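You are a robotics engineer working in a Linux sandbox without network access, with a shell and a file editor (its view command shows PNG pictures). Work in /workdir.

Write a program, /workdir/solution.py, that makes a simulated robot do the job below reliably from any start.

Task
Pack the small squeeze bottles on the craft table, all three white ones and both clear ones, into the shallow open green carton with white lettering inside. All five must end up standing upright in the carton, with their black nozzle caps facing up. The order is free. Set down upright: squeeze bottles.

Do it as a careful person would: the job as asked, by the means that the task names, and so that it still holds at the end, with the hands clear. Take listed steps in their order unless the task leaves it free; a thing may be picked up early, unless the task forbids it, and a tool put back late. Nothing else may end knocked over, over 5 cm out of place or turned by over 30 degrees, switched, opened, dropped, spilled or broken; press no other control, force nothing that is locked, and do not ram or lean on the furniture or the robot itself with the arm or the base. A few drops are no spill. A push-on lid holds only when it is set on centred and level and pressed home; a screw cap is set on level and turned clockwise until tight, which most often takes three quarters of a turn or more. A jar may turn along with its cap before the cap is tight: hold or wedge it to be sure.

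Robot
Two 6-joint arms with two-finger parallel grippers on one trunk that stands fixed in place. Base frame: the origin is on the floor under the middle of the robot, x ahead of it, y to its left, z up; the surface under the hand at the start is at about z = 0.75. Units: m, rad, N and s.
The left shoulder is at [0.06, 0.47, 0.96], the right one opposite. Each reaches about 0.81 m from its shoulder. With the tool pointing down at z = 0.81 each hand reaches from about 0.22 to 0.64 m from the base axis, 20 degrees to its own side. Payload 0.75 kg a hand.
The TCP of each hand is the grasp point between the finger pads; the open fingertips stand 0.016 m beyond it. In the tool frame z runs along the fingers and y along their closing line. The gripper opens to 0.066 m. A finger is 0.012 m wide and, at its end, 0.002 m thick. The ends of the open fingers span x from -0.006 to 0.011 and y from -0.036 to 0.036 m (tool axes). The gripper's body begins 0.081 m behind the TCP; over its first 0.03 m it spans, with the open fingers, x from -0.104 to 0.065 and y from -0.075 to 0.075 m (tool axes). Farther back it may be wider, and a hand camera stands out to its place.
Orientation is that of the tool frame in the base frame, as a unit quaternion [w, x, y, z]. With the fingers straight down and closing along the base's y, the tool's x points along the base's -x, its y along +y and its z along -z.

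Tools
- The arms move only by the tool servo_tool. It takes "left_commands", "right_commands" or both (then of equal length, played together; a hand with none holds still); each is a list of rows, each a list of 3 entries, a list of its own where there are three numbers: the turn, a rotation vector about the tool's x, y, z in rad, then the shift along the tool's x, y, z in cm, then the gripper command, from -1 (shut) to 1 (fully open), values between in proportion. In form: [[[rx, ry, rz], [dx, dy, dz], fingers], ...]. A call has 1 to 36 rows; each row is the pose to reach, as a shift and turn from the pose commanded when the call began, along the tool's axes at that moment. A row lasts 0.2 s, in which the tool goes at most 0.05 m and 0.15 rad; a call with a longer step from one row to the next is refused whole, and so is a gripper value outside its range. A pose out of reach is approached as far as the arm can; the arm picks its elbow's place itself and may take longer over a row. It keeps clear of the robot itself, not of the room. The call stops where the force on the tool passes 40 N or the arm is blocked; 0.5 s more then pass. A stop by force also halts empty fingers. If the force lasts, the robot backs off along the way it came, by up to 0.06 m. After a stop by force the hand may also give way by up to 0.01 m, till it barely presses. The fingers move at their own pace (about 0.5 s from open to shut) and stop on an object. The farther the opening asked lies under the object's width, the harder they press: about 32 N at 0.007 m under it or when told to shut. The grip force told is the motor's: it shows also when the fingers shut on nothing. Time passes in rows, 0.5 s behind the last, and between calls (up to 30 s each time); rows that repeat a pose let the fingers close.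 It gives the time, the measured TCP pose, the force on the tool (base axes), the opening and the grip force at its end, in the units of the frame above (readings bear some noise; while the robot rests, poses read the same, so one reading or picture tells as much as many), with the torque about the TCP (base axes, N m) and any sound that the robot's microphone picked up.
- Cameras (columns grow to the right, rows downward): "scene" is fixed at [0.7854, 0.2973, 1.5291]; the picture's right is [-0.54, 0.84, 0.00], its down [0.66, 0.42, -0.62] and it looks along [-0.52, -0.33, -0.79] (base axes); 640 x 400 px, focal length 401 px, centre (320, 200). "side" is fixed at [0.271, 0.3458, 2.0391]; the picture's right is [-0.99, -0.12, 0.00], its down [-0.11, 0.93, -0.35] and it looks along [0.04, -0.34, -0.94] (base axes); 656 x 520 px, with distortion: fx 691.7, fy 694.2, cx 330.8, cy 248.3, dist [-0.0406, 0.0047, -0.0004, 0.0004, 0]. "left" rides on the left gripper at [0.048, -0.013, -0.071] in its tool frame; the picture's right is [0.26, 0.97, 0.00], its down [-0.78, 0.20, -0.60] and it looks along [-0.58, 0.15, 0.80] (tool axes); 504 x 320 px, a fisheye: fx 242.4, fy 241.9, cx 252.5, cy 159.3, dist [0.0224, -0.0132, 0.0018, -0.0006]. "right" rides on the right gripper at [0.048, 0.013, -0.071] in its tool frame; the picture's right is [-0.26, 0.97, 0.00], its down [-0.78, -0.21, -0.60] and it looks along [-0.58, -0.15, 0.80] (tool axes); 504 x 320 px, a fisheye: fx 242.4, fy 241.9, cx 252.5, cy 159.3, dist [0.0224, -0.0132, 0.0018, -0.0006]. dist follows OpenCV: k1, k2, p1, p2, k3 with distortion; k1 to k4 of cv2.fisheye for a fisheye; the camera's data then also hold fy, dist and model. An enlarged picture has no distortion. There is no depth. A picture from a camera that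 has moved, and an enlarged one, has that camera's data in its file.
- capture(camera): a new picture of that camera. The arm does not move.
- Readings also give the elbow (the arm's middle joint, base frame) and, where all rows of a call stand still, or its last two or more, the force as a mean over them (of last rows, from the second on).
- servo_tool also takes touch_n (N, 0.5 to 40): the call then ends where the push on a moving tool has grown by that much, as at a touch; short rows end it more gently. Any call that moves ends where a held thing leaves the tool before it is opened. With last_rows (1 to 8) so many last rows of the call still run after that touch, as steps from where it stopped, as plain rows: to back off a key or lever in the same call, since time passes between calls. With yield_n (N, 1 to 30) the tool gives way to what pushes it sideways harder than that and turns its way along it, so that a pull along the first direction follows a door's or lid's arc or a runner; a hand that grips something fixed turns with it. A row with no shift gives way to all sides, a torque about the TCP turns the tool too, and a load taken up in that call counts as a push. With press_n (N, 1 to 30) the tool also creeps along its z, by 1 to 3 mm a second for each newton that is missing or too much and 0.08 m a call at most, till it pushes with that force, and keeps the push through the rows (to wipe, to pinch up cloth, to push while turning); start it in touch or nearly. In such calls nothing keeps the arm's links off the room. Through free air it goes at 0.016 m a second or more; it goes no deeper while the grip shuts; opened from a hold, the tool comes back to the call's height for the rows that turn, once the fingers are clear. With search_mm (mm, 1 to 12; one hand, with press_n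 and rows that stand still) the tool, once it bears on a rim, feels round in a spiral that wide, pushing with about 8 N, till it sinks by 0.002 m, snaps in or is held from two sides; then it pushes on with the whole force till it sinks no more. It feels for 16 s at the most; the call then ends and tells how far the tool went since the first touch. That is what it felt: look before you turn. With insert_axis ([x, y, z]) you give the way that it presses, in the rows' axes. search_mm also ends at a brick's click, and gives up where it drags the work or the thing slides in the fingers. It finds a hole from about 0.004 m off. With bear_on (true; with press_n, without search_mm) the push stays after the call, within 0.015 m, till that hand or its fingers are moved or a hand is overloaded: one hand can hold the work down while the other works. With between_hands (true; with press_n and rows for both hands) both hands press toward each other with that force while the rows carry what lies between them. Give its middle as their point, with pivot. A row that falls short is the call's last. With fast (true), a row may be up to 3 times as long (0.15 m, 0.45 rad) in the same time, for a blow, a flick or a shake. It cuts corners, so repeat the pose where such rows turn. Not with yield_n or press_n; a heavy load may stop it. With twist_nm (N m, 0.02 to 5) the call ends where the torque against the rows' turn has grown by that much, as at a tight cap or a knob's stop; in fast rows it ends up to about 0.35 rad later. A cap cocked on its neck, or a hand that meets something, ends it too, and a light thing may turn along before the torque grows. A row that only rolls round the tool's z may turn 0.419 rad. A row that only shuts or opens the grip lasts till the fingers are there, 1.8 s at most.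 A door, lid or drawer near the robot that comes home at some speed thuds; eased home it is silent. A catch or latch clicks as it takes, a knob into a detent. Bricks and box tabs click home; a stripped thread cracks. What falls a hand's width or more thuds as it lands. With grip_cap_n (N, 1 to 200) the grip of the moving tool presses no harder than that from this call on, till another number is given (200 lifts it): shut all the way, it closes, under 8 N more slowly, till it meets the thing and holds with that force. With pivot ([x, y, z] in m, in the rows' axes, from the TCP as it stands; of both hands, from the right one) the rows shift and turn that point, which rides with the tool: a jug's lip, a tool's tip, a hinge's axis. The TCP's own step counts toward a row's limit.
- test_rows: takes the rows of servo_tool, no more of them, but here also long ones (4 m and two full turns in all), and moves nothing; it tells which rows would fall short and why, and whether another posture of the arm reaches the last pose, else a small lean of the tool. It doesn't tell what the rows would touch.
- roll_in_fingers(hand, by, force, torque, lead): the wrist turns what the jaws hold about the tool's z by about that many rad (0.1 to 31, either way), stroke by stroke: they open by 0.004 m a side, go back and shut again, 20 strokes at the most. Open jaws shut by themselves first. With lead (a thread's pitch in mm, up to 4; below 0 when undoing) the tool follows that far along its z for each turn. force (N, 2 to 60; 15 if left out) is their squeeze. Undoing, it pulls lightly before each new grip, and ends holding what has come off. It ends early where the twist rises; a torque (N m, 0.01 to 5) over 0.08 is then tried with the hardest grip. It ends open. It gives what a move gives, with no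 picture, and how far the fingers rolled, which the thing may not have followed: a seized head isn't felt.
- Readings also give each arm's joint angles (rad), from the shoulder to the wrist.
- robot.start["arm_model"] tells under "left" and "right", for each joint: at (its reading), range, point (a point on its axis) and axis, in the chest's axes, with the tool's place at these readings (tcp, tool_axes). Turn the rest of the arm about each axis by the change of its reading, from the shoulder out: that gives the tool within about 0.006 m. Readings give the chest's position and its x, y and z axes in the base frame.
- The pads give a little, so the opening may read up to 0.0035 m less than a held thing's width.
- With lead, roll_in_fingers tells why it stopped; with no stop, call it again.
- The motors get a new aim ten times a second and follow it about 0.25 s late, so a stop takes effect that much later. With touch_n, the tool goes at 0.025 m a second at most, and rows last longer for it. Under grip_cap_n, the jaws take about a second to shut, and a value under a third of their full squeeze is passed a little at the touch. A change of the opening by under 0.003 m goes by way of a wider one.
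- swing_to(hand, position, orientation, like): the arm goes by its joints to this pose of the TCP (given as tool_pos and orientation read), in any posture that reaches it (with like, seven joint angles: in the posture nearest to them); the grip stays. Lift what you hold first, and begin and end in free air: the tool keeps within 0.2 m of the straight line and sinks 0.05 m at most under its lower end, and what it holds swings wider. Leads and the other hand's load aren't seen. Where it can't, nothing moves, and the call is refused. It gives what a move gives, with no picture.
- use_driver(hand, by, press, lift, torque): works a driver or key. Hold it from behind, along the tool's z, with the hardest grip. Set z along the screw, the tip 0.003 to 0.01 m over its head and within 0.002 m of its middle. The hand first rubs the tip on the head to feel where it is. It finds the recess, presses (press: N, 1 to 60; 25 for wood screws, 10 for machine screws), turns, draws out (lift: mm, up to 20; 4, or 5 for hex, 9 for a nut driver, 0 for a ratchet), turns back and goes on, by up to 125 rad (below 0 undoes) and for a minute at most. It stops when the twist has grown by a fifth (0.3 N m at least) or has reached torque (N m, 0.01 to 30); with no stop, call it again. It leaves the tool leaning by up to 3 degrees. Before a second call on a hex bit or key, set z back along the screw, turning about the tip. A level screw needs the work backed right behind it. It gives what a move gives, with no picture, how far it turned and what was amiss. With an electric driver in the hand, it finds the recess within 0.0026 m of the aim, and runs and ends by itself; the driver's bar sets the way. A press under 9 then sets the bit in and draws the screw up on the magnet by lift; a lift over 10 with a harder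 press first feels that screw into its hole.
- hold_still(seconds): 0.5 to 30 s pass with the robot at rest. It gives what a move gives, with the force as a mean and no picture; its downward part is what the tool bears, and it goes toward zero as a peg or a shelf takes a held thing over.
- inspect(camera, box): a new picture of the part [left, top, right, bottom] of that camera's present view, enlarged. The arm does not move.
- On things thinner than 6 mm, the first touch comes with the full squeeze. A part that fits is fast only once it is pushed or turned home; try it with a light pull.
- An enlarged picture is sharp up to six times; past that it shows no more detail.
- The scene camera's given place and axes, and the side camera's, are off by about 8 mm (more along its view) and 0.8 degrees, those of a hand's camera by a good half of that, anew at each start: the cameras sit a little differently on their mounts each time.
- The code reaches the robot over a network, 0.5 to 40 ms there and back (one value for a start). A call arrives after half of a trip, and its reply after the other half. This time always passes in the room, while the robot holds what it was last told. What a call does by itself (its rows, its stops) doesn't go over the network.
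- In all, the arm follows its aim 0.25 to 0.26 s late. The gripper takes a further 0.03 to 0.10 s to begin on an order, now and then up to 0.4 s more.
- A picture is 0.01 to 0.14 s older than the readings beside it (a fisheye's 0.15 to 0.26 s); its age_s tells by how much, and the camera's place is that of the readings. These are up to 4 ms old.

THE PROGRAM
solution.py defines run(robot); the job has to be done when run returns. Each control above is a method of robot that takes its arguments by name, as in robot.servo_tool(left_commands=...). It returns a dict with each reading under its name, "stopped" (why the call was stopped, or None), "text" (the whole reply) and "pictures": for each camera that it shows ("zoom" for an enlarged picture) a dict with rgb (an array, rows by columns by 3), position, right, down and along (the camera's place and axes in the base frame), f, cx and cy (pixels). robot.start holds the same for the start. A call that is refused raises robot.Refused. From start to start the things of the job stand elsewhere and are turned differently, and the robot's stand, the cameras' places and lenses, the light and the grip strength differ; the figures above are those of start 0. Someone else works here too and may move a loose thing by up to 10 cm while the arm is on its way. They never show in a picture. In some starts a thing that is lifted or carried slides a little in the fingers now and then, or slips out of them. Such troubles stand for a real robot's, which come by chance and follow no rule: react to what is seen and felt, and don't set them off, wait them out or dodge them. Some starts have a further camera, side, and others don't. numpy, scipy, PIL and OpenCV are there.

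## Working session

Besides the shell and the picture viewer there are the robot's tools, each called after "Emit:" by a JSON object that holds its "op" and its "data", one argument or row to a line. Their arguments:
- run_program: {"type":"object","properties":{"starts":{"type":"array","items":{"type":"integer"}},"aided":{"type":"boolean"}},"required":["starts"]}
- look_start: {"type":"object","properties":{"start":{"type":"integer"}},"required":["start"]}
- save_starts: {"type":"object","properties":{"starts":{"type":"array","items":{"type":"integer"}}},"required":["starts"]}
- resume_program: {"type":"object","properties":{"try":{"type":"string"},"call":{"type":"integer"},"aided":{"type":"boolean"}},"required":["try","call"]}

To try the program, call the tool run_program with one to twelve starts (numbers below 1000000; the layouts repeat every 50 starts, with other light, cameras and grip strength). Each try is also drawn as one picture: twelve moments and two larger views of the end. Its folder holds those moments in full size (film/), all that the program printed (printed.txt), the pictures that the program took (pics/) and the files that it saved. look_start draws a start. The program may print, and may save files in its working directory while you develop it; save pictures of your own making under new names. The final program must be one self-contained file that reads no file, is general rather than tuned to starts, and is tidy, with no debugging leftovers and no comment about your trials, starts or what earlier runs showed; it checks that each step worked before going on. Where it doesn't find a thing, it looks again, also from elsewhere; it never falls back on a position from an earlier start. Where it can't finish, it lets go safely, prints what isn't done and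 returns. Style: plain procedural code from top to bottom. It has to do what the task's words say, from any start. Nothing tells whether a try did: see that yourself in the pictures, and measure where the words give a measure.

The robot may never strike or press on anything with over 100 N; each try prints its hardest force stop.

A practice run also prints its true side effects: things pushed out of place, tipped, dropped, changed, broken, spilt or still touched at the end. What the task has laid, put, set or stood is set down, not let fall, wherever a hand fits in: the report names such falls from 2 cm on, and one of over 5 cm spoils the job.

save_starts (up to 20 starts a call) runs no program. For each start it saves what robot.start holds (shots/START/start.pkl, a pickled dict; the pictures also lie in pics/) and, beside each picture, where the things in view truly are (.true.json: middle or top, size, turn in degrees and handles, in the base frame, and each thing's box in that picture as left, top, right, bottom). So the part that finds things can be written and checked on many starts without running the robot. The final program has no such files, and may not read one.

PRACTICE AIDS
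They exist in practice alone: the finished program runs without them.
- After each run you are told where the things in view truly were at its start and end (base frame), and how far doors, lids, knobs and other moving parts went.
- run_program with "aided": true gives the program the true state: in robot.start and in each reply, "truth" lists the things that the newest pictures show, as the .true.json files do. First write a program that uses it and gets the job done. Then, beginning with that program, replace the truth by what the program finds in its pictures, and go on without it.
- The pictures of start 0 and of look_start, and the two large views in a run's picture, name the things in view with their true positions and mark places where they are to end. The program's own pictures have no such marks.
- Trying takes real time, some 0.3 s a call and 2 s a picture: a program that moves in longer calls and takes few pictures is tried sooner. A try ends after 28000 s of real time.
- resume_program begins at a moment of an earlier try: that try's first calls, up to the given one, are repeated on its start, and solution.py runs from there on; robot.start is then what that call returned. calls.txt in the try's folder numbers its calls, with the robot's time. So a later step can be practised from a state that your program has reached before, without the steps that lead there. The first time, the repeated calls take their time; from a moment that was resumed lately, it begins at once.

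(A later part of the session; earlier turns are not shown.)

```bash
cd /workdir && cat dev/v2.py
```

```text
import functools
import itertools

import cv2
import numpy as np
from scipy import ndimage
from scipy.spatial.transform import Rotation

UP = np.array([0.0, 0.0, 1.0])
HANDS = ("left", "right")
TABLE = 0.75
CARTON = np.array([0.109, 0.0735])
RIM = 0.786
FLOOR = 0.774
COLLAR = 0.086
PINCH = 0.047
PAD = np.array([0.003, 0.0, 0.012])
ARM_SPAN, WRIST = 0.596, 0.2
TRAVEL = 0.975
TILTS = np.radians([0, 10, 20, 28, 36, 45, 55, 65])
SWERVES = np.radians(np.arange(-90, 91, 15))
SLOTS = np.array(list(itertools.product(np.linspace(-0.07, 0.07, 7), (-0.034, 0, 0.034))))
WIDE, LOOSE, FULL = 0.060, 0.048, 0.066
arms = {}


def unit(v):
    return v / (np.linalg.norm(v, axis=-1, keepdims=True) + 1e-12)


def turn(vector):
    return Rotation.from_rotvec(vector).as_matrix()


def turn_between(a, b):
    axis = np.cross(a, b)
    return turn(unit(axis) * np.arctan2(np.linalg.norm(axis), a @ b))


def climb(score, x, steps, rounds):
    x, steps = np.array(x, float), np.array(steps, float)
    ways = np.array(list(itertools.product(*[(0, -1, 1) if s else (0,) for s in steps])))
    for _ in range(rounds):
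        for _ in range(8):
            values = score(x + ways * steps)
            best = values.argmax()
            x = x + ways[best] * steps
            if best == 0:
                break
        steps = steps / 2
    return x, values[best]


def project(cam, points):
    d = points - cam["position"]
    x, y, z = d @ cam["right"], d @ cam["down"], d @ cam["along"]
    k = cam.get("dist")
    if cam.get("model") == "fisheye":
        r = np.hypot(x, y) + 1e-9
        t = np.arctan2(r, z)
        q = t * t
        s = t * (1 + q * (k[0] + q * (k[1] + q * (k[2] + q * k[3])))) / r
        x, y = x * s, y * s
    else:
        x, y = x / np.maximum(z, 1e-3), y / np.maximum(z, 1e-3)
        if k is not None:
            q = x * x + y * y
            s = 1 + q * (k[0] + q * (k[1] + q * k[4]))
            x, y = (x * s + 2 * k[2] * x * y + k[3] * (q + 2 * x * x),
                    y * s + 2 * k[3] * x * y + k[2] * (q + 2 * y * y))
    return np.stack([cam["cx"] + cam["f"] * x, cam["cy"] + cam.get("fy", cam["f"]) * y], -1)


def sample(image, pixels):
    grid = pixels.astype(np.float32) - 0.5
    return np.concatenate([cv2.remap(image, grid[i:i + 30000], None, cv2.INTER_LINEAR, borderValue=np.nan)
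                           for i in range(0, len(grid), 30000)])


def develop(picture):
    rgb = cv2.GaussianBlur(picture["rgb"].astype(np.float32), (0, 0), 0.6)
    red, green, blue = rgb[..., 0], rgb[..., 1], rgb[..., 2]
    return dict(picture, light=np.log(rgb.mean(2) + 15), warm=np.log((red + 15) / (blue + 15)),
                green=(green - red) / (green + red + 20))


def arc(z, r, dz, dr, degrees):
    return [[[(r + k * dr) * np.cos(a), (r + k * dr) * np.sin(a), z + k * dz] for k in (-1, 1)]
            for a in np.radians(degrees)]


@functools.lru_cache(None)
def bottle_edges(d):
    sides = lambda rings: [pair for z, r in rings for pair in arc(z, r, 0, d, [-90, 90])]
    parts = [arc(0.078, 0.0118, -d, d, range(-75, 76, 25)),
             sides([(0.082, 0.0118), (0.089, 0.0118)]) + arc(0.0925, 0.0112, d, d, [-135, -112, 112, 135]),
             arc(0.094, 0.0072, d, -d, range(-80, 81, 40)),
             sides([(0.106, 0.0054), (0.112, 0.0047), (0.118, 0.003)]),
             sides([(z, 0.0178) for z in (0.008, 0.022, 0.036, 0.05, 0.064)])
             + arc(0.001, 0.017, -d, d, [-50, -17, 17, 50])]
    return np.array(sum(parts, [])).reshape(-1, 3), np.repeat(range(5), [len(p) for p in parts])


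def bottle_pixels(cam, feet, axes, local):
    axes = np.broadcast_to(axes, feet.shape)
    side = unit(np.cross(axes, cam["position"] - feet - COLLAR * axes) + 1e-9)
    return project(cam, feet[:, None] + local @ np.stack([np.cross(side, axes), side, axes], 1))


def bottle_score(cam, feet, axes, d):
    local, part = bottle_edges(round(d, 4))
    pixels = bottle_pixels(cam, feet, axes, local)
    light, warm = (sample(cam[c], pixels) for c in ("light", "warm"))
    light, warm = light[:, 1::2] - light[:, ::2], warm[:, 1::2] - warm[:, ::2]
    edge = np.nan_to_num(np.where(part < 3, np.tanh(light / 0.6), np.tanh(np.hypot(light, 2 * warm) / 0.25)))
    parts = np.stack([edge[:, part == k].mean(1) for k in range(5)], 1)
    return parts @ [0.2, 0.2, 0.2, 0.1, 0.1] + 0.2 * np.minimum(parts[:, 0], parts[:, 2])


def fit_bottle(cam, foot, axis):
    for pixels, scale in ((3, 1.0), (1.5, 0.35)):
        collar = foot + COLLAR * axis
        distance = np.linalg.norm(cam["position"] - collar)
        view = unit(cam["position"] - collar)
        side = unit(np.cross(axis, view))
        d = float(np.clip(pixels * distance / cam["f"], 0.0004, 0.002))

        def pose(x):
            axes = unit(axis + x[:, 3:] @ [side, np.cross(side, axis)])
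            return collar + x[:, :3] @ [side, np.cross(view, side), view] - COLLAR * axes, axes

        x, score = climb(lambda x: bottle_score(cam, *pose(x), d), np.zeros(5),
                         scale * np.array([0.002, 0.002, 0.04 * distance, 0.05, 0.05]), 4)
        foot, axis = (v[0] for v in pose(x[None]))
    return foot, axis, score


def bottle_near(cam, foot, axis, radius):
    steps = np.arange(-radius, radius + 1e-4, 0.002)
    across = np.array(list(itertools.product(steps, steps, (-0.012, 0, 0.012))))
    feet = foot + across @ turn_between(UP, axis).T
    scores = bottle_score(cam, feet, axis, 0.002)
    fits = []
    for _ in range(3):
        best = feet[scores.argmax()]
        fits.append(fit_bottle(cam, best, axis))
        scores = np.where(np.linalg.norm(feet - best, axis=1) < 0.01, -1, scores)
    return max(fits, key=lambda fit: fit[2])


def mount_shift(cam):
    corners = np.array([[0.0122, 0.0477, -0.0086], [0.0082, 0.0334, 0.0164],
                        [-0.0019, 0.0332, 0.0164], [-0.0139, 0.0363, -0.0186]])
    points, ahead = [], []
    for side, (i, count) in itertools.product((-1, 1), enumerate((8, 3, 8))):
        a, b = corners[i] * [1, side, 1], corners[i + 1] * [1, side, 1]
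        points += [a + (b - a) * (k + 0.5) / count for k in range(count)]
        ahead += [side * unit(b - a) * 0.001] * count
    points = np.array(points)
    outward = unit(project(cam, points + ahead) - project(cam, points))[:, ::-1] * [-1, 1]

    def score(shifts, d):
        pixels = project(cam, points - shifts[:, None])
        contrast = sample(cam["light"], pixels + d * outward) - sample(cam["light"], pixels - d * outward)
        return np.nan_to_num(np.tanh(contrast)).mean(1)

    grid = np.array(list(itertools.product(np.arange(-0.014, 0.0141, 0.002), repeat=3)))
    return climb(lambda x: score(x, 1.2), grid[score(grid, 3).argmax()], [0.001] * 3, 4)


def read(reply):
    for hand, arm in arms.items():
        w, x, y, z = reply[hand + "_orientation"]
        arm.update(pos=np.array(reply[hand + "_tool_pos"]), rot=Rotation.from_quat([x, y, z, w]).as_matrix(),
                   width=reply[hand + "_gripper_width"], grip=reply[hand + "_grasp_force"],
                   force=np.array(reply[hand + "_wrist_force"]))


def carried(cam, pos, rot):
    return dict(cam, position=pos + rot @ cam["position"], **{k: rot @ cam[k] for k in ("right", "down", "along")})


def set_up(robot):
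    for hand in HANDS:
        arms[hand] = dict(shoulder=np.array(robot.start["arm_model"][hand]["point"][1]) + robot.start["chest position"],
                          skew=np.eye(3), opening=FULL, astray=False)
    read(robot.start)
    for hand, arm in arms.items():
        adopt_reading(hand)
        cam = carried(develop(robot.start["pictures"][hand]), -arm["rot"].T @ arm["pos"], arm["rot"].T)
        shift, score = mount_shift(cam)
        dbg("mount", hand, shift, score)
        arm["mount"] = dict(position=cam["position"] + shift, **{k: cam[k] for k in ("right", "down", "along")})


def hand_view(robot, hand):
    arm = arms[hand]
    read(robot.hold_still(seconds=0.5))
    cam = dict(develop(robot.capture(camera=hand)["pictures"][hand]), **arm["mount"])
    return carried(cam, arm["pos"], arm["rot"] @ arm["skew"])


def attitude(heading, tilt):
    z = np.array([np.sin(tilt) * np.cos(heading), np.sin(tilt) * np.sin(heading), -np.cos(tilt)])
    y = np.array([-np.sin(heading), np.cos(heading), 0.0])
    return np.column_stack([np.cross(y, z), y, z])


def rows_to(hand, poses):
    arm = arms[hand]
    start, axes = arm["aim"][:3], arm["aim_rot"]
    return [[list(Rotation.from_matrix(axes.T @ attitude(*pose[3:]) @ arm["skew"].T).as_rotvec()),
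             list(100 * axes.T @ (pose[:3] - start)), 2 * arm["opening"] / FULL - 1] for pose in poses]


def adopt_reading(hand):
    arm = arms[hand]
    rot = arm["rot"] @ arm["skew"]
    heading = np.arctan2(-rot[0, 1], rot[1, 1])
    tilt = np.arctan2(rot[:2, 2] @ [np.cos(heading), np.sin(heading)], -rot[2, 2])
    arm.update(aim=np.r_[arm["pos"], heading, tilt], aim_rot=arm["rot"])


def move(robot, hand, pose, step=0.04, hold=0, **options):
    arm = arms[hand]
    change = pose - arm["aim"]
    count = int(np.ceil(1.5 * max(np.linalg.norm(change[:3]) / step, np.linalg.norm(change[3:]) / 0.13, 1e-3)))
    t = np.minimum(np.arange(1, count + hold + 1) / count, 1)
    poses = arm["aim"] + (t * t * (3 - 2 * t))[:, None] * change
    for part in np.array_split(poses, int(np.ceil(len(poses) / 30))):
        reply = robot.servo_tool(**{hand + "_commands": rows_to(hand, part)}, **options)
        read(reply)
        arm.update(aim=part[-1], aim_rot=attitude(*part[-1, 3:]) @ arm["skew"].T)
        dbg("move", hand, part[-1], "err", np.round(1000 * (arm["pos"] - part[-1, :3]), 1), "F", arm["force"], "w", arm["width"], arm["grip"])
        if reply["stopped"] or "out of reach" in reply["text"]:
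            dbg("SHORT", [l for l in reply["text"].split("\n") if "out of reach" in l])
            adopt_reading(hand)
            arm["astray"] = True
            return False
    return True


def settle(robot, hand, pose, step=0.025, tolerance=0.002):
    arm = arms[hand]
    for attempt in range(3):
        gap = np.linalg.norm(pose[:3] - arm["pos"])
        if attempt and gap < tolerance:
            break
        lag = arm["aim"][:3] - arm["pos"] if gap < 0.045 else np.zeros(3)
        if not move(robot, hand, shifted(pose, lag), step):
            return False
    return True


def shifted(pose, shift):
    return np.r_[pose[:3] + shift, pose[3:]]


def at_height(pose, z):
    return np.r_[pose[:2], z, pose[3:]]


def fingers(robot, hand, opening, hold, **options):
    arms[hand]["opening"] = opening
    move(robot, hand, arms[hand]["aim"], hold=hold, **options)


def park(robot, hand):
    arm = arms[hand]
    if arm["aim"][2] < TRAVEL - 0.01:
        move(robot, hand, at_height(arm["aim"], TRAVEL))
    arm["opening"] = FULL
    home = np.r_[arm["shoulder"] + [0.22, 0, 0.1], 0, 0]
    move(robot, hand, home, 0.048)
    if arm["astray"]:
        x, y, z, w = Rotation.from_matrix(attitude(0, 0) @ arm["skew"].T).as_quat()
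        read(robot.swing_to(hand=hand, position=list(home[:3]), orientation=[w, x, y, z], like=[0, -0.4, 0, 2.0, 0, 1.5, 0]))
        arm.update(aim=home, aim_rot=attitude(0, 0) @ arm["skew"].T, astray=False)


def gripper_balls(hand, opening):
    balls = []
    for d, side, edge in itertools.product((0.002, 0.014, 0.028, 0.044, 0.062, 0.082), (-1, 1), (-1, 0, 1)):
        r = 0.002 + min(0.28 * d, 0.016)
        balls.append([0.003 + edge * max(0.004 + 0.33 * min(d, 0.07) - r / 2, 0), side * (opening / 2 + r), 0.016 - d, r])
    balls += [[x, y, -0.099, 0.018] for x in (-0.018, 0.018) for y in np.linspace(-0.066, 0.066, 7)]
    across = arms[hand]["mount"]["position"][1]
    balls += [[0.051, across, -0.076, 0.016], [0.048, across, -0.097, 0.018]]
    balls += [[-0.078, 0, -0.108, 0.03], [-0.05, 0, -0.13, 0.025]]
    balls += [[0, 0, z, 0.045] for z in (-0.14, -0.17, -0.2)]
    return np.array(balls)


def bottle_gap(balls, foot):
    across = np.hypot(balls[..., 0] - foot[0], balls[..., 1] - foot[1])
    above = balls[..., 2] - foot[2]
    return np.min([np.hypot(np.maximum(across - r, 0), np.maximum(above - top, 0))
                   for r, top in ((0.018, 0.072), (0.012, 0.094), (0.006, 0.123))], 0) - balls[..., 3]


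def carton_gap(balls, carton):
    local = (balls[..., :3] - [carton[0], carton[1], 0]) @ turn(carton[2] * UP)
    beyond = np.maximum(np.abs(local) - [*CARTON, RIM], 0)
    return np.minimum(np.linalg.norm(beyond, axis=-1), balls[..., 2] - TABLE) - balls[..., 3]


def robot_gap(balls, hand):
    shoulder = arms[hand]["shoulder"]
    deck = np.hypot(np.maximum(balls[..., 0] - 0.175, 0), np.maximum(balls[..., 2] - 0.825, 0))
    column = np.linalg.norm(balls[..., :2] - shoulder[:2], axis=-1) - 0.09
    return np.minimum(deck, column) - balls[..., 3]


def grip_pose(foot, angles):
    return np.r_[foot + PINCH * UP - attitude(*angles) @ PAD, angles]


def backed(pose, distance):
    return shifted(pose, -distance * attitude(*pose[3:])[:, 2])


def stand_off(pose):
    return backed(pose, min((0.925 - pose[2]) / np.cos(pose[4]), 0.2))


def strain(hand, poses):
    z = attitude(*poses[0][3:])[:, 2]
    wrist = np.array(poses)[:, :3] - WRIST * z - arms[hand]["shoulder"]
    span = np.linalg.norm(wrist, axis=1, keepdims=True)
    out, side = wrist / span, unit(np.cross(UP, wrist))
    forearm = unit(out * span / 2 - np.cross(out, side) * np.sqrt(np.maximum(0.303 ** 2 - span ** 2 / 4, 0)))
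    bend, hinge = np.arccos(forearm @ z), np.cross(forearm, z)
    roll = np.abs(np.arctan2((hinge * np.cross(forearm, side)).sum(1), (hinge * side).sum(1)))
    if span.max() > ARM_SPAN or span.min() < 0.15 or bend.min() < 0.25 or bend.max() > 2.1 or roll.max() > 2.2:
        return np.inf
    return (max(span.max() - 0.575, 0) / 0.02) ** 2 + (max(0.55 - bend.min(), 0) / 0.2) ** 2 + (roll.max() / 1.7) ** 4


def crowding(gap):
    return np.where(gap < 0.003, 50.0, 0) + 3 * (np.maximum(0.028 - gap, 0) / 0.02) ** 2


def options(foot, opening, carton, others):
    shape = (2, len(TILTS), len(SWERVES))
    cost, poses, swept = np.zeros(shape), np.zeros(shape + (5,)), []
    for i, hand in enumerate(HANDS):
        out = foot - arms[hand]["shoulder"]
        balls = gripper_balls(hand, opening)
        for (j, tilt), (k, swerve) in itertools.product(enumerate(TILTS), enumerate(SWERVES)):
            pose = poses[i, j, k] = grip_pose(foot, [np.arctan2(out[1], out[0]) + swerve, tilt])
            rot = attitude(*pose[3:])
            cost[i, j, k] = 2 * tilt ** 2 + 0.3 * swerve ** 2 + strain(
                hand, [shifted(pose, -0.015 * UP), stand_off(pose), at_height(pose, TRAVEL)])
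            centres = pose[:3] + balls[:, :3] @ rot.T - np.arange(0, 0.1, 0.024)[:, None, None] * rot[:, 2]
            swept.append(np.c_[centres.reshape(-1, 3), np.tile(balls[:, 3], len(centres))])
    swept = np.array(swept).reshape(shape + (-1, 4))
    cost += crowding(carton_gap(swept, carton).min(-1) + 0.008)
    cost += [crowding(robot_gap(swept[i], hand).min(-1) + 0.004) for i, hand in enumerate(HANDS)]
    blocks = np.zeros((len(others),) + shape)
    for n, other in enumerate(others):
        if np.linalg.norm((other - foot)[:2]) < 0.3:
            blocks[n] = crowding(bottle_gap(swept, other).min(-1))
    return cost, blocks, poses


def reachable(robot, hand, poses):
    poses = [arms[hand]["aim"]] + poses
    path = [a + (b - a) * t for a, b in zip(poses, poses[1:]) for t in (1 / 3, 2 / 3, 1)]
    text = robot.test_rows(**{hand + "_commands": rows_to(hand, path)})["text"]
    if "fall short" in text: dbg("UNREACHABLE", text)
    return "fall short" not in text


def in_carton(carton, local, z=FLOOR):
    return np.array([carton[0], carton[1], z]) + turn(carton[2] * UP)[:, :2] @ local


def plan(robot, carton, loose, packed):
    slots = [in_carton(carton, s) for s in SLOTS]
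    slots = [s for s in slots if all(np.linalg.norm((s - p)[:2]) > 0.048 for p in packed)]
    spots = loose + slots + packed
    first_slot, first_packed = len(loose), len(loose) + len(slots)
    table = [options(s, WIDE if i < first_slot else LOOSE, carton, spots) for i, s in enumerate(spots[:first_packed])]
    apart = np.linalg.norm(np.array(spots)[:, None, :2] - np.array(spots)[:, :2], axis=2)

    @functools.lru_cache(None)
    def ways(spot, present):
        cost, blocks, _ = table[spot]
        present = [n for n in present if n != spot]
        cost = cost + blocks[present].sum(0)
        if spot >= first_slot:
            cost = cost + crowding(apart[spot, present] - 0.04).sum()
        return cost.min(2), cost.argmin(2)

    @functools.lru_cache(None)
    def best(left, filled):
        choice = (0.0 if not left else 1000.0 * len(left), None)
        around = left + filled + tuple(range(first_packed, len(spots)))
        for slot in range(first_slot, first_packed):
            if not left or (filled and apart[slot, list(filled)].min() < 0.052):
                continue
            put, put_way = ways(slot, around[len(left):])
            for bottle in left:
                take, take_way = ways(bottle, around)
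                i, j = np.unravel_index((take + put).argmin(), put.shape)
                if take[i, j] + put[i, j] >= choice[0]:
                    continue
                rest = best(tuple(n for n in left if n != bottle), tuple(sorted(filled + (slot,))))[0]
                if take[i, j] + put[i, j] + rest < choice[0]:
                    choice = (take[i, j] + put[i, j] + rest,
                              ((bottle, (i, j, take_way[i, j])), (slot, (i, j, put_way[i, j]))))
        return choice

    for _ in range(20):
        total, choice = best(tuple(range(first_slot)), ())
        if choice is None:
            return None
        (bottle, take_way), (slot, put_way) = choice
        hand, take, put = HANDS[take_way[0]], table[bottle][2][take_way], table[slot][2][put_way]
        dbg("plan", total, hand, take, put)
        fetch = [at_height(stand_off(take), TRAVEL), stand_off(take), shifted(take, -0.015 * UP), at_height(take, TRAVEL)]
        if reachable(robot, hand, fetch + [at_height(put, TRAVEL), shifted(put, -0.015 * UP), stand_off(put)]):
            return dict(hand=hand, foot=spots[bottle], slot=spots[slot], take=take, put=put)
        spot, way = choice[int(reachable(robot, hand, fetch))]
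        table[spot][0][way] = np.inf
        ways.cache_clear()
        best.cache_clear()
    return None


def pick(robot, hand, foot, angles):
    arm = arms[hand]
    arm["opening"] = WIDE
    view = stand_off(grip_pose(foot, angles))
    if not (move(robot, hand, at_height(view, TRAVEL), 0.048) and move(robot, hand, view)):
        return None
    for back, radius in ((0.07, 0.05), (0.03, 0.016), (0.0, 0.01), (0.0, 0.01)):
        cam = hand_view(robot, hand)
        seen, axis, score = bottle_near(cam, foot, UP, radius)
        dbg("look", back, "foot", seen, "axis", np.degrees(axis[:2]), score, "tcp", arm["pos"])
        if score < 0.65:
            return None
        fix = turn_between(axis, UP) if back > 0.02 else np.eye(3)
        arm["skew"] = arm["rot"].T @ fix @ arm["rot"] @ arm["skew"]
        foot = arm["pos"] + fix @ (seen + PINCH * axis - arm["pos"]) - PINCH * UP
        target = backed(grip_pose(foot, angles), back)
        if np.linalg.norm(target[:3] - arm["pos"]) > 0.003:
            if not settle(robot, hand, target, tolerance=0.003 if back == 0 else 0.012):
                return None
    fingers(robot, hand, 0.0, 5, grip_cap_n=20)
    return foot


def held(robot, hand, guess):
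    arm = arms[hand]
    cam = hand_view(robot, hand)
    rot = arm["rot"] @ arm["skew"]
    foot, axis, score = bottle_near(cam, arm["pos"] + rot @ guess[0], rot @ guess[1], 0.012)
    dbg("held", np.round(1000 * rot.T @ (foot - arm["pos"]), 1), np.round(1000 * rot.T @ (foot + COLLAR * axis - arm["pos"]), 1), "axis", np.degrees(axis[:2]), score, "w", arm["width"], "footz", foot[2])
    return rot.T @ (foot - arm["pos"]), rot.T @ axis, score


def truth(robot):
    robot.capture(camera="scene")
    things = list(robot.truth)
    if "side" in robot.start["pictures"]:
        robot.capture(camera="side")
        things += [t for t in robot.truth if t not in things]
    carton = [np.r_[t["centre"][:2], np.radians(t["yaw"])] for t in things if "carton" in t["name"]][0]
    B = {tuple(t["centre"]): t for t in things if "squeeze" in t["name"]}.values()
    dbg("truth", carton, [(t["centre"], t["tilt"], t["foot_top_z"][0]) for t in B])
    feet = [np.r_[t["centre"][:2], t["foot_top_z"][0]] for t in B if t["tilt"] < 10]
    inside = lambda f: (np.abs((f - [carton[0], carton[1], 0]) @ turn(carton[2] * UP))[:2] < CARTON).all()
    return carton, [f for f in feet if not inside(f)], [f for f in feet if inside(f)]


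def run(robot):
    set_up(robot)
    for hand in HANDS:
        park(robot, hand)
    for _ in range(8):
        carton, loose, packed = truth(robot)
        if not loose:
            break
        step = plan(robot, carton, loose, packed)
        if step is None:
            break
        hand, arm = step["hand"], arms[step["hand"]]
        foot = pick(robot, hand, step["foot"], step["take"][3:])
        if foot is not None:
            rot = arm["rot"] @ arm["skew"]
            grip = rot.T @ (foot - arm["pos"]), rot.T @ UP
            ok = move(robot, hand, at_height(arm["aim"], TRAVEL), 0.025)
            ok = ok and arm["width"] > 0.02 and move(robot, hand, at_height(step["put"], TRAVEL), 0.035)
            if ok and arm["width"] > 0.02:
                now = truth(robot)[0]
                slot = in_carton(now, ((step["slot"] - [carton[0], carton[1], 0]) @ turn(carton[2] * UP))[:2])
                grip = held(robot, hand, grip)
                put = np.r_[slot - attitude(*step["put"][3:]) @ grip[0], step["put"][3:]]
                ok = move(robot, hand, at_height(put, TRAVEL)) and settle(robot, hand, shifted(put, 0.02 * UP), tolerance=0.004)
                if ok:
                    grip = held(robot, hand, grip)
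                    for _ in range(9):
                        z = arm["pos"][2]
                        move(robot, hand, shifted(arm["aim"], -0.007 * UP), 0.006)
                        dbg("down", 1000 * (z - arm["pos"][2]), "foot", arm["pos"] + attitude(*put[3:]) @ grip[0])
                        if z - arm["pos"][2] < 0.003 and _ > 0:
                            break
                    fingers(robot, hand, LOOSE, 3)
                    move(robot, hand, shifted(stand_off(put), 0.015 * UP), 0.02)
                    hand_view(robot, hand)
            else:
                truth(robot); hand_view(robot, hand)
        else:
            move(robot, hand, stand_off(arm["aim"]))
        park(robot, hand)
```

```bash
cd /workdir && cat dev/wrap.py dev/lg.py dev/vis.py dev/geo.py lay.py dev/mont.py; ls runs; ls; tail -n 30 runs/006_start4/dbg.txt
```

```text
# ---- dev wrapper
import pickle as _pk, builtins as _b, traceback as _tb, time as _tm
np.set_printoptions(precision=4, suppress=True, linewidth=200)
_LOG=[];_TXT=[];_NOW=[0.0]
def dbg(*a):
    _TXT.append('%6.1f #%d '%(_NOW[0],len(_LOG))+' '.join(('%.4g'%x if isinstance(x,float) else str(x)) for x in a))
def print(*a):
    dbg('PRINT',*a);_b.print(*a)
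class _P:
    def __init__(s,r): s._r=r;s.start=r.start;s.Refused=r.Refused;s.truth=r.start.get('truth')
    def __getattr__(s,n):
        def f(**k):
            r=getattr(s._r,n)(**k)
            _NOW[0]=r.get('time',_NOW[0])
            if r.get('truth') is not None: s.truth=r['truth']
            e=dict(r);e['call']=n;e['args']={a:(b[-1] if a.endswith('commands') else b) for a,b in k.items()}
            e['pictures']={c:{a:(b if a!='rgb' else cv2.imencode('.png',b)[1]) for a,b in p.items()} for c,p in r.get('pictures',{}).items()}
            _LOG.append(e)
            if r.get('stopped'): dbg('STOPPED',r['stopped'])
            return r
        return f
_run=run
def run(robot):
    e=dict(robot.start);e['call']='start';e['args']={};e['pictures']={c:{a:(b if a!='rgb' else cv2.imencode('.png',b)[1]) for a,b in p.items()} for c,p in e['pictures'].items()};_LOG.append(e)
    try: _run(_P(robot))
    except Exception:
        dbg(_tb.format_exc());_b.print(_tb.format_exc()[-600:])
    finally:
        _pk.dump(_LOG,open('log.pkl','wb'));open('dbg.txt','w').write('\n'.join(_TXT)+'\n')
import pickle,cv2,glob,numpy as np
np.set_printoptions(precision=4, suppress=True, linewidth=200)
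def load(run):
    d=run if '/' in run else sorted(glob.glob(f'/workdir/runs/*{run}'))[-1]
    L=pickle.load(open(d+'/log.pkl','rb'))
    for e in L:
        for p in e['pictures'].values(): p['rgb']=cv2.imdecode(p['rgb'],1)
    return L
STD=('time','left_','right_','chest','left joints','right joints')
def notes(L):
    for i,e in enumerate(L):
        x=[l for l in e['text'].split('\n') if not l.startswith(STD) and l!='taken' and 'times; it has' not in l]
        if x or e['stopped']: print(i+1,e.get('time'),e['call'],e['stopped'],' | '.join(x)[:260])
if __name__=='__main__':
    import sys; notes(load(sys.argv[1]))
from geo import *
from scipy import ndimage
TABLE=0.75
UP=np.array([0,0,1.0])
def unit(v): return v/(np.linalg.norm(v,axis=-1,keepdims=True)+1e-12)
def sample(img,uv):
    sh=uv.shape[:-1]
    m=uv.reshape(-1,sh[-1],2).astype(np.float32)-0.5
    out=[cv2.remap(img,m[i:i+30000],None,cv2.INTER_LINEAR,borderMode=cv2.BORDER_CONSTANT,borderValue=(np.nan,)*4) for i in range(0,len(m),30000)]
    return np.concatenate(out).reshape(sh+img.shape[2:])
def prep(cam):
    rgb=cv2.GaussianBlur(cam['rgb'].astype(np.float32),(0,0),0.6)
    cam['light']=np.log(rgb.mean(2)+15)
    cam['green']=(rgb[...,1]-rgb[...,0])/(rgb[...,1]+rgb[...,0]+20)
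    cam['warm']=np.log(rgb[...,0]+15)-np.log(rgb[...,2]+15)
    return cam
def arc(z,r,dz,dr,degs):
    f=np.radians(degs)
    return [[[(r+k*dr)*np.cos(a),(r+k*dr)*np.sin(a),z+k*dz] for k in (-1,1)] for a in f]
def bottle_edges(d):
    low=arc(0.078,0.0118,-d,d,np.arange(-75,76,25))
    side=arc(0.082,0.0118,0,d,[-90,90])+arc(0.089,0.0118,0,d,[-90,90])
    back=arc(0.0925,0.0112,d,d,[-135,-112,112,135])
    noz=arc(0.094,0.0072,d,-d,[-80,-40,0,40,80])
    cone=sum([arc(z,r,0,d,[-90,90]) for z,r in[(0.106,0.0054),(0.112,0.0047),(0.118,0.003)]],[])
    body=sum([arc(z,0.0178,0,d,[-90,90]) for z in(0.008,0.022,0.036,0.05,0.064)],[])+arc(0.001,0.017,-d,d,[-50,-17,17,50])
    parts=[low,side+back,noz,cone,body]
    return np.array(sum(parts,[])),np.repeat(np.arange(5),[len(p) for p in parts])
def place(cam,foot,axis,local):
    axis=np.broadcast_to(axis,foot.shape)
    s=unit(np.cross(axis,cam['position']-foot-0.085*axis)+1e-9)
    F=np.stack([np.cross(s,axis),s,axis],1)
    return project(cam,foot[:,None]+local.reshape(-1,3)@F)
def features(cam,foot,axis,d):
    E,part=bottle_edges(d)
    uv=place(cam,foot,axis,E)
    L=sample(cam['light'],uv).reshape(len(foot),-1,2);W=sample(cam['warm'],uv).reshape(len(foot),-1,2)
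    dl=L[...,1]-L[...,0];dw=W[...,1]-W[...,0]
    e=np.where(part<3,np.tanh(dl/0.6),np.tanh(np.hypot(dl,2*dw)/0.25))
    e=np.nan_to_num(e)
    return np.stack([e[:,part==k].mean(1) for k in range(5)],1)
def score(F):
    return F@[0.2,0.2,0.2,0.1,0.1]+0.2*np.minimum(F[:,0],F[:,2])
def detect(cam,z=TABLE,step=0.003):
    X,Y=np.meshgrid(np.arange(0.12,0.8,step),np.arange(-0.55,0.6,step),indexing='ij')
    P=np.stack([X,Y,0*X+z],-1).reshape(-1,3)
    L=sample(cam['light'],place(cam,P,UP,np.array([[0.0105,0,0.087],[0.003,0,0.1],[0.017,0,0.068]])))
    ok=(L[:,1]-L[:,0]>0.1)&(L[:,2]-L[:,0]>0.2)
    S=np.zeros(len(P));F=np.zeros((len(P),5))
    F[ok]=features(cam,P[ok],UP,0.002);S=score(F)
    pk=(S==ndimage.maximum_filter(S.reshape(X.shape),9).ravel())&(S>0.25)
    o=np.argsort(-S[pk])
    return P[pk][o],S[pk][o],F[pk][o]
import itertools
def climb(f,x,steps,rounds=5):
    x=np.array(x,float);steps=np.array(steps,float)
    G=np.array(list(itertools.product(*[(0,-1,1) if s else (0,) for s in steps])))
    for _ in range(rounds):
        for _ in range(8):
            S=f(x+G*steps);i=S.argmax();x=x+G[i]*steps
            if i==0:break
        steps=steps/2
    return x,S[i]
def fit_bottle(cam,foot,axis,free=True):
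    for px,scale in((3,1),(1.5,0.35)):
        c=foot+0.086*axis
        dist=np.linalg.norm(cam['position']-c);v=(cam['position']-c)/dist
        s=unit(np.cross(axis,v));u=np.cross(v,s);t=np.cross(s,axis)
        d=np.clip(px*dist/cam['f'],0.0004,0.002)
        def pose(X):
            return c+X[:,:3]@np.array([s,u,v]),unit(axis+X[:,3:]@np.array([s,t]))
        def f(X):
            C,A=pose(X);return score(features(cam,C-0.086*A,A,d))
        x,S=climb(f,np.zeros(5),scale*np.array([0.002,0.002,0.04*dist,0.05*free,0.05*free]),4)
        C,A=pose(x[None]);foot,axis=C[0]-0.086*A[0],A[0]
    return foot,axis,S
def draw(im,cam,foot,axis,k=1,col=(0,255,0)):
    E,_=bottle_edges(0.0)
    for q in place(cam,foot[None],axis,E[:,0])[0]: cv2.circle(im,(int(q[0]*k),int(q[1]*k)),1,col,-1)
import numpy as np, cv2, pickle, json
np.set_printoptions(precision=4, suppress=True, linewidth=160)
def project(cam, pts):
    d = np.asarray(pts, float) - cam["position"]
    x, y, z = d @ cam["right"], d @ cam["down"], d @ cam["along"]
    k = cam.get("dist")
    if cam.get("model") == "fisheye":
        r = np.hypot(x, y) + 1e-9
        t = np.arctan2(r, z)
        s = t * (1 + k[0]*t**2 + k[1]*t**4 + k[2]*t**6 + k[3]*t**8) / r
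        x, y = x*s, y*s
    else:
        z = np.maximum(z, 1e-3)
        x, y = x/z, y/z
        if k is not None:
            q = x*x+y*y
            s = 1+k[0]*q+k[1]*q*q+k[4]*q**3
            x, y = x*s+2*k[2]*x*y+k[3]*(q+2*x*x), y*s+k[2]*(q+2*y*y)+2*k[3]*x*y
    return np.stack([cam["cx"]+cam["f"]*x, cam["cy"]+cam.get("fy", cam["f"])*y], -1)
def ray(cam,uv):
    uv=np.asarray(uv,float)
    x=(uv[...,0]-cam['cx'])/cam['f'];y=(uv[...,1]-cam['cy'])/cam.get('fy',cam['f'])
    k=cam.get('dist');r=np.hypot(x,y)+1e-9
    if cam.get('model')=='fisheye':
        t=r.copy()
        for _ in range(6): t=r/(1+k[0]*t**2+k[1]*t**4+k[2]*t**6+k[3]*t**8)
        v=np.stack([x/r*np.sin(t),y/r*np.sin(t),np.cos(t)],-1)
    else:
        s=1
        if k is not None:
            for _ in range(5): q=(r/s)**2; s=1+k[0]*q+k[1]*q*q
        v=np.stack([x/s,y/s,np.ones_like(x)],-1)
    v=v@np.array([cam['right'],cam['down'],cam['along']])
    return v/np.linalg.norm(v,axis=-1,keepdims=True)
def onplane(cam,uv,z):
    v=ray(cam,uv); return cam['position']+v*((z-cam['position'][2])/v[...,2])[...,None]
import pickle,json,glob,sys,os
import numpy as np
def things(n):
    T={}
    for f in glob.glob(f'shots/{n}/pics/*.true.json'):
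        for t in json.load(open(f))['things']:
            T[(t['name'],tuple(t['centre']))]=t
    return list(T.values())
if __name__=='__main__':
  for n in sorted(int(x) for x in os.listdir('shots')):
    s=pickle.load(open(f'shots/{n}/start.pkl','rb'))
    print(n,list(s['pictures']),s['left_tool_pos'],s['right_tool_pos'],s['chest position'],s['pictures']['scene']['position'],s['pictures']['scene']['f'], s['arm_model']['left']['point'][1])
    for t in sorted(things(n),key=lambda t:t['name']):
        if t['name'] in('nozzle cap','dial','bottle cap'): continue
        print('    ',t['name'],t['centre'],t.get('size'),t.get('yaw'),t.get('tilt'),t.get('foot_top_z'))
import sys,numpy as np
from PIL import Image, ImageDraw
def mont(files,out,cols,w=None,h=None):
    ims=[Image.open(f).convert('RGB') if isinstance(f,str) else Image.fromarray(f) for f in files]
    w=w or ims[0].width; h=h or int(ims[0].height*w/ims[0].width)
    rows=(len(ims)+cols-1)//cols
    M=Image.new('RGB',(cols*w,rows*h))
    for i,im in enumerate(ims):
        s=min(w/im.width,h/im.height)
        im=im.resize((int(im.width*s),int(im.height*s)),Image.LANCZOS)
        if isinstance(files[i],str): ImageDraw.Draw(im).text((3,3),files[i].split('/')[-1],fill=(0,255,255))
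        M.paste(im,(i%cols*w,i//cols*h))
    M.save(out)
if __name__=='__main__':
    mont(sys.argv[4:],sys.argv[1],int(sys.argv[2]),int(sys.argv[3]))
002_start0
003_start16
003_start8
004_start0
005_start0
006_start1
006_start2
006_start3
006_start4
006_start5
006_start6
dev
lay.py
m.png
m0.png
m1.png
m2.png
pics
runs
shots
solution.py
start0
t1.py
t2.py
t3.py
t4.py
t5.py
t6.py
t7.py
   3.2 #2 move left [0.2801 0.4701 1.06   0.     0.    ] err [ 2.9  0.9 -1.6] F [13.1 -0.6  5.1] w 0.0658 0
   5.3 #3 move right [ 0.2801 -0.4699  1.06    0.      0.    ] err [ 3.   0.6 -2. ] F [12.  -0.3  4.6] w 0.066 0.1
   5.3 #5 truth [ 0.57   -0.007   1.9722] [([0.587, -0.235, 0.794], 0, 0.75), ([0.424, 0.196, 0.794], 0, 0.75), ([0.386, -0.214, 0.794], 0, 0.75), ([0.384, 0.135, 0.794], 0, 0.75), ([0.271, -0.245, 0.794], 0, 0.75)]
   5.3 #5 plan 9.609 right [ 0.2728 -0.2511  0.8076  1.8647  0.7854] [ 0.6246 -0.0631  0.8316  0.8886  0.7854]
  14.4 #7 move right [ 0.3069 -0.3635  0.975   1.8647  0.7854] err [-1.7 -0.1  0.5] F [-11.1   0.3  -1.2] w 0.0598 0
  15.3 #8 move right [ 0.3069 -0.3635  0.925   1.8647  0.7854] err [1.3 0.1 5.7] F [ 0.9 -1.7  6.9] w 0.0598 0.1
  16.3 #10 look 0.07 foot [ 0.2726 -0.225   0.7391] axis [ 2.5533 -8.9499] 0.7968 tcp [ 0.3083 -0.3632  0.9297]
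  16.3 #10 Traceback (most recent call last):
  File "solution.py", line 543, in run
    try: _run(_P(robot))
         ~~~~^^^^^^^^^^^
  File "solution.py", line 489, in run
    foot = pick(robot, hand, step["foot"], step["take"][3:])
  File "solution.py", line 448, in pick
    if not settle(robot, hand, target, tolerance=0.003 if back == 0 else 0.012):
           ~~~~~~^^^^^^^^^^^^^^^^^^^^^^^^^^^^^^^^^^^^^^^^^^^^^^^^^^^^^^^^^^^^^^
  File "solution.py", line 250, in settle
    if not move(robot, hand, shifted(pose, lag), step):
           ~~~~^^^^^^^^^^^^^^^^^^^^^^^^^^^^^^^^^^^^^^^
  File "solution.py", line 231, in move
    reply = robot.servo_tool(**{hand + "_commands": rows_to(hand, part)}, **options)
  File "solution.py", line 531, in f
    r=getattr(s._r,n)(**k)
           ~~~~~~~~~~~~^^
Refused: row 1 steps farther than a row can; nothing moved
```

```bash
cd /workdir && tail -n 22 runs/006_start5/dbg.txt | cut -c1-200 | head -8; grep -E "look|held|down|truth" runs/006_start1/dbg.txt | cut -c1-220 | head -50; ls runs/006_start1 runs/006_start1/pics | head -30
```

```text
  File "solution.py", line 543, in run
    try: _run(_P(robot))
         ~~~~^^^^^^^^^^^
  File "solution.py", line 489, in run
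    foot = pick(robot, hand, step["foot"], step["take"][3:])
  File "solution.py", line 448, in pick
    if not settle(robot, hand, target, tolerance=0.003 if back == 0 else 0.012):
           ~~~~~~^^^^^^^^^^^^^^^^^^^^^^^^^^^^^^^^^^^^^^^^^^^^^^^^^^^^^^^^^^^^^^
   5.2 #5 truth [ 0.592   0.023  -3.0892] [([0.635, -0.096, 0.794], 0, 0.75), ([0.417, 0.172, 0.794], 0, 0.75), ([0.271, -0.206, 0.794], 0, 0.75), ([0.3, 0.167, 0.794], 0, 0.75), ([0.419, 0.002, 0.794], 0, 0.75)]
  16.4 #10 look 0.07 foot [ 0.2715 -0.2155  0.755 ] axis [ 1.6191 -1.2145] 0.8987 tcp [ 0.3097 -0.0381  0.929 ]
  19.9 #13 look 0.03 foot [ 0.2756 -0.2107  0.7556] axis [-0.4494 -0.5554] 0.7789 tcp [ 0.2925 -0.1523  0.8565]
  22.2 #16 look 0 foot [ 0.2738 -0.2219  0.7575] axis [0.5098 8.95  ] 0.7627 tcp [ 0.2822 -0.1789  0.8276]
  24.2 #19 look 0 foot [ 0.2688 -0.2212  0.7568] axis [ 3.6155 10.6742] 0.6943 tcp [ 0.2782 -0.2082  0.8126]
  36.5 #27 truth [ 0.592   0.023  -3.0892] [([0.635, -0.096, 0.794], 0, 0.75), ([0.417, 0.172, 0.794], 0, 0.75), ([0.651, 0.058, 0.965], 4, 0.92), ([0.3, 0.167, 0.794], 0, 0.75), ([0.419, 0.002, 0.794], 0, 0.75)]
  37.6 #29 held [19.6  6.6 51. ] [-31.8  -0.1 -17.6] axis [-17.8999   1.9201] 0.6493 w 0.0335 footz 0.9285
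  41.8 #33 held [18.9  6.5 51.6] [-31.6  -0.2 -17.8] axis [-18.7245   1.7747] 0.6413 w 0.0335 footz 0.7967
  42.9 #34 down 7.8 foot [0.6606 0.0619 0.7891]
  43.8 #35 down 6.4 foot [0.6608 0.0619 0.7827]
  44.7 #36 down 0.4 foot [0.6624 0.0609 0.7823]
  55.1 #44 truth [ 0.593   0.022  -3.0892] [([0.635, -0.096, 0.794], 0, 0.75), ([0.417, 0.172, 0.794], 0, 0.75), ([0.632, 0.058, 0.818], 0, 0.774), ([0.3, 0.167, 0.794], 0, 0.75), ([0.419, 0.002, 0.794], 0, 0.75)]
  62.6 #49 look 0.07 foot [ 0.6345 -0.0958  0.7409] axis [3.1061 5.8765] 0.8103 tcp [ 0.5806 -0.2062  0.9343]
  65.7 #52 look 0.03 foot [ 0.6418 -0.0833  0.7536] axis [-3.0142 -4.2123] 0.8599 tcp [ 0.6172 -0.1272  0.8675]
  68.0 #55 look 0 foot [ 0.6349 -0.0934  0.7496] axis [-0.4566 -0.2485] 0.7757 tcp [ 0.6237 -0.1163  0.8267]
  70.0 #58 look 0 foot [ 0.6428 -0.086   0.7509] axis [-5.1522 -4.8597] 0.6994 tcp [ 0.6315 -0.0995  0.809 ]
  77.8 #64 truth [ 0.593   0.022  -3.0892] [([0.613, -0.018, 0.96], 1, 0.916), ([0.417, 0.172, 0.794], 0, 0.75), ([0.632, 0.058, 0.818], 0, 0.774), ([0.3, 0.167, 0.794], 0, 0.75), ([0.419, 0.002, 0.794], 0, 0.75)]
  79.0 #66 held [36.1 -2.5 44.7] [-21.3  -0.6 -19.4] axis [-3.1281 -1.0427] 0.6059 w 0.0334 footz 0.9187
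  83.7 #71 held [40.  -0.4 41.8] [-20.1  -0.3 -19.7] axis [-0.7125 -0.6174] 0.6312 w 0.0334 footz 0.7894
  84.7 #72 down 4.5 foot [ 0.6126 -0.0125  0.7849]
  85.7 #73 down 5.9 foot [ 0.613  -0.0125  0.779 ]
  86.6 #74 down 3.5 foot [ 0.6137 -0.0118  0.7755]
  87.5 #75 down 0.5 foot [ 0.6145 -0.011   0.775 ]
  98.6 #83 truth [ 0.593   0.022  -3.0892] [([0.615, -0.015, 0.818], 0, 0.774), ([0.417, 0.172, 0.794], 0, 0.75), ([0.632, 0.058, 0.818], 0, 0.774), ([0.3, 0.167, 0.794], 0, 0.75), ([0.419, 0.002, 0.794], 0, 0.75)]
 104.6 #88 look 0.07 foot [0.3056 0.1789 0.7452] axis [ 0.0118 -0.981 ] 0.8582 tcp [0.2136 0.1502 0.9307]
 107.3 #91 look 0.03 foot [0.303  0.1734 0.7493] axis [-0.0376  0.1861] 0.842 tcp [0.2615 0.1674 0.866 ]
 109.6 #94 look 0 foot [0.3031 0.173  0.7497] axis [ 0.0274 -0.0998] 0.7912 tcp [0.2825 0.1703 0.833 ]
 112.4 #98 look 0 foot [0.3021 0.1721 0.7498] axis [0.7796 0.1267] 0.6704 tcp [0.2988 0.173  0.8064]
 121.2 #103 truth [ 0.593   0.022  -3.0892] [([0.615, -0.015, 0.818], 0, 0.774), ([0.417, 0.172, 0.794], 0, 0.75), ([0.632, 0.058, 0.818], 0, 0.774), ([0.564, 0.019, 0.961], 2, 0.917), ([0.419, 0.002, 0.794], 0, 0.75), (
 122.2 #105 held [30.6  0.  48.3] [-19.6   0.2 -21.5] axis [ 0.0166 -0.2058] 0.8153 w 0.034 footz 0.917
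 127.7 #111 held [30.5  1.1 48.5] [-20.7   0.7 -20.6] axis [ 0.635  -0.9029] 0.7815 w 0.034 footz 0.7879
 128.8 #112 down 0.2 foot [0.57   0.0226 0.7877]
 129.7 #113 down 4.5 foot [0.5701 0.0226 0.7832]
 130.6 #114 down 6.3 foot [0.5703 0.0229 0.7769]
 131.6 #115 down 3.4 foot [0.571  0.0226 0.7735]
 132.5 #116 down 0.5 foot [0.5722 0.0216 0.773 ]
 142.9 #124 truth [ 0.593   0.022  -3.0892] [([0.615, -0.015, 0.818], 0, 0.774), ([0.417, 0.172, 0.794], 0, 0.75), ([0.632, 0.058, 0.818], 0, 0.774), ([0.57, 0.018, 0.818], 0, 0.774), ([0.419, 0.002, 0.794], 0, 0.75)]
 147.9 #129 look 0.07 foot [0.4198 0.1726 0.7473] axis [0.505  0.5943] 0.8586 tcp [0.375  0.1807 0.9318]
 150.4 #132 look 0.03 foot [0.4209 0.1749 0.7476] axis [0.4516 0.0051] 0.8621 tcp [0.3969 0.1789 0.8796]
 152.7 #135 look 0 foot [0.4202 0.1746 0.7492] axis [-0.1569  0.0079] 0.822 tcp [0.41   0.1791 0.8375]
 154.7 #138 look 0 foot [0.4193 0.1749 0.7501] axis [-0.3934  0.0063] 0.7462 tcp [0.4177 0.176  0.8097]
 162.0 #143 truth [ 0.593   0.022  -3.0892] [([0.615, -0.015, 0.818], 0, 0.774), ([0.518, 0.054, 0.96], 1, 0.916), ([0.632, 0.058, 0.818], 0, 0.774), ([0.57, 0.018, 0.818], 0, 0.774), ([0.419, 0.002, 0.794], 0, 0.75)]
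 163.2 #145 held [19.2  0.1 55.7] [ -8.6   0.3 -25.7] axis [-0.7391  0.5662] 0.777 w 0.0341 footz 0.9169
 167.9 #150 held [19.3  1.7 56.3] [ -9.3   0.7 -24.8] axis [-1.1009 -0.1982] 0.7906 w 0.0341 footz 0.7905
 168.9 #151 down 6.7 foot [0.5216 0.0538 0.7838]
 169.9 #152 down 5.1 foot [0.523  0.053  0.7787]
 170.8 #153 down 4.6 foot [0.5236 0.0522 0.7741]
 171.7 #154 down 0.3 foot [0.5247 0.0516 0.7738]
 181.7 #162 truth [ 0.593   0.022  -3.0892] [([0.615, -0.015, 0.818], 0, 0.774), ([0.522, 0.05, 0.818], 0, 0.774), ([0.632, 0.058, 0.818], 0, 0.774), ([0.57, 0.018, 0.818], 0, 0.774), ([0.419, 0.002, 0.794], 0, 0.75)]
 187.6 #167 look 0.07 foot [0.4217 0.0121 0.7455] axis [0.2928 0.3384] 0.7449 tcp [ 0.3973 -0.0592  0.9328]
runs/006_start1:
calls.txt
dbg.txt
film
film.png
log.pkl
pics
printed.txt
solution.py

runs/006_start1/pics:
000_left.json
000_left.png
000_right.json
000_right.png
000_scene.json
000_scene.png
000_side.json
000_side.png
004_scene.json
004_scene.png
005_side.json
005_side.png
011_left.json
011_left.png
015_left.json
015_left.png
018_left.json
018_left.png
021_left.json
```

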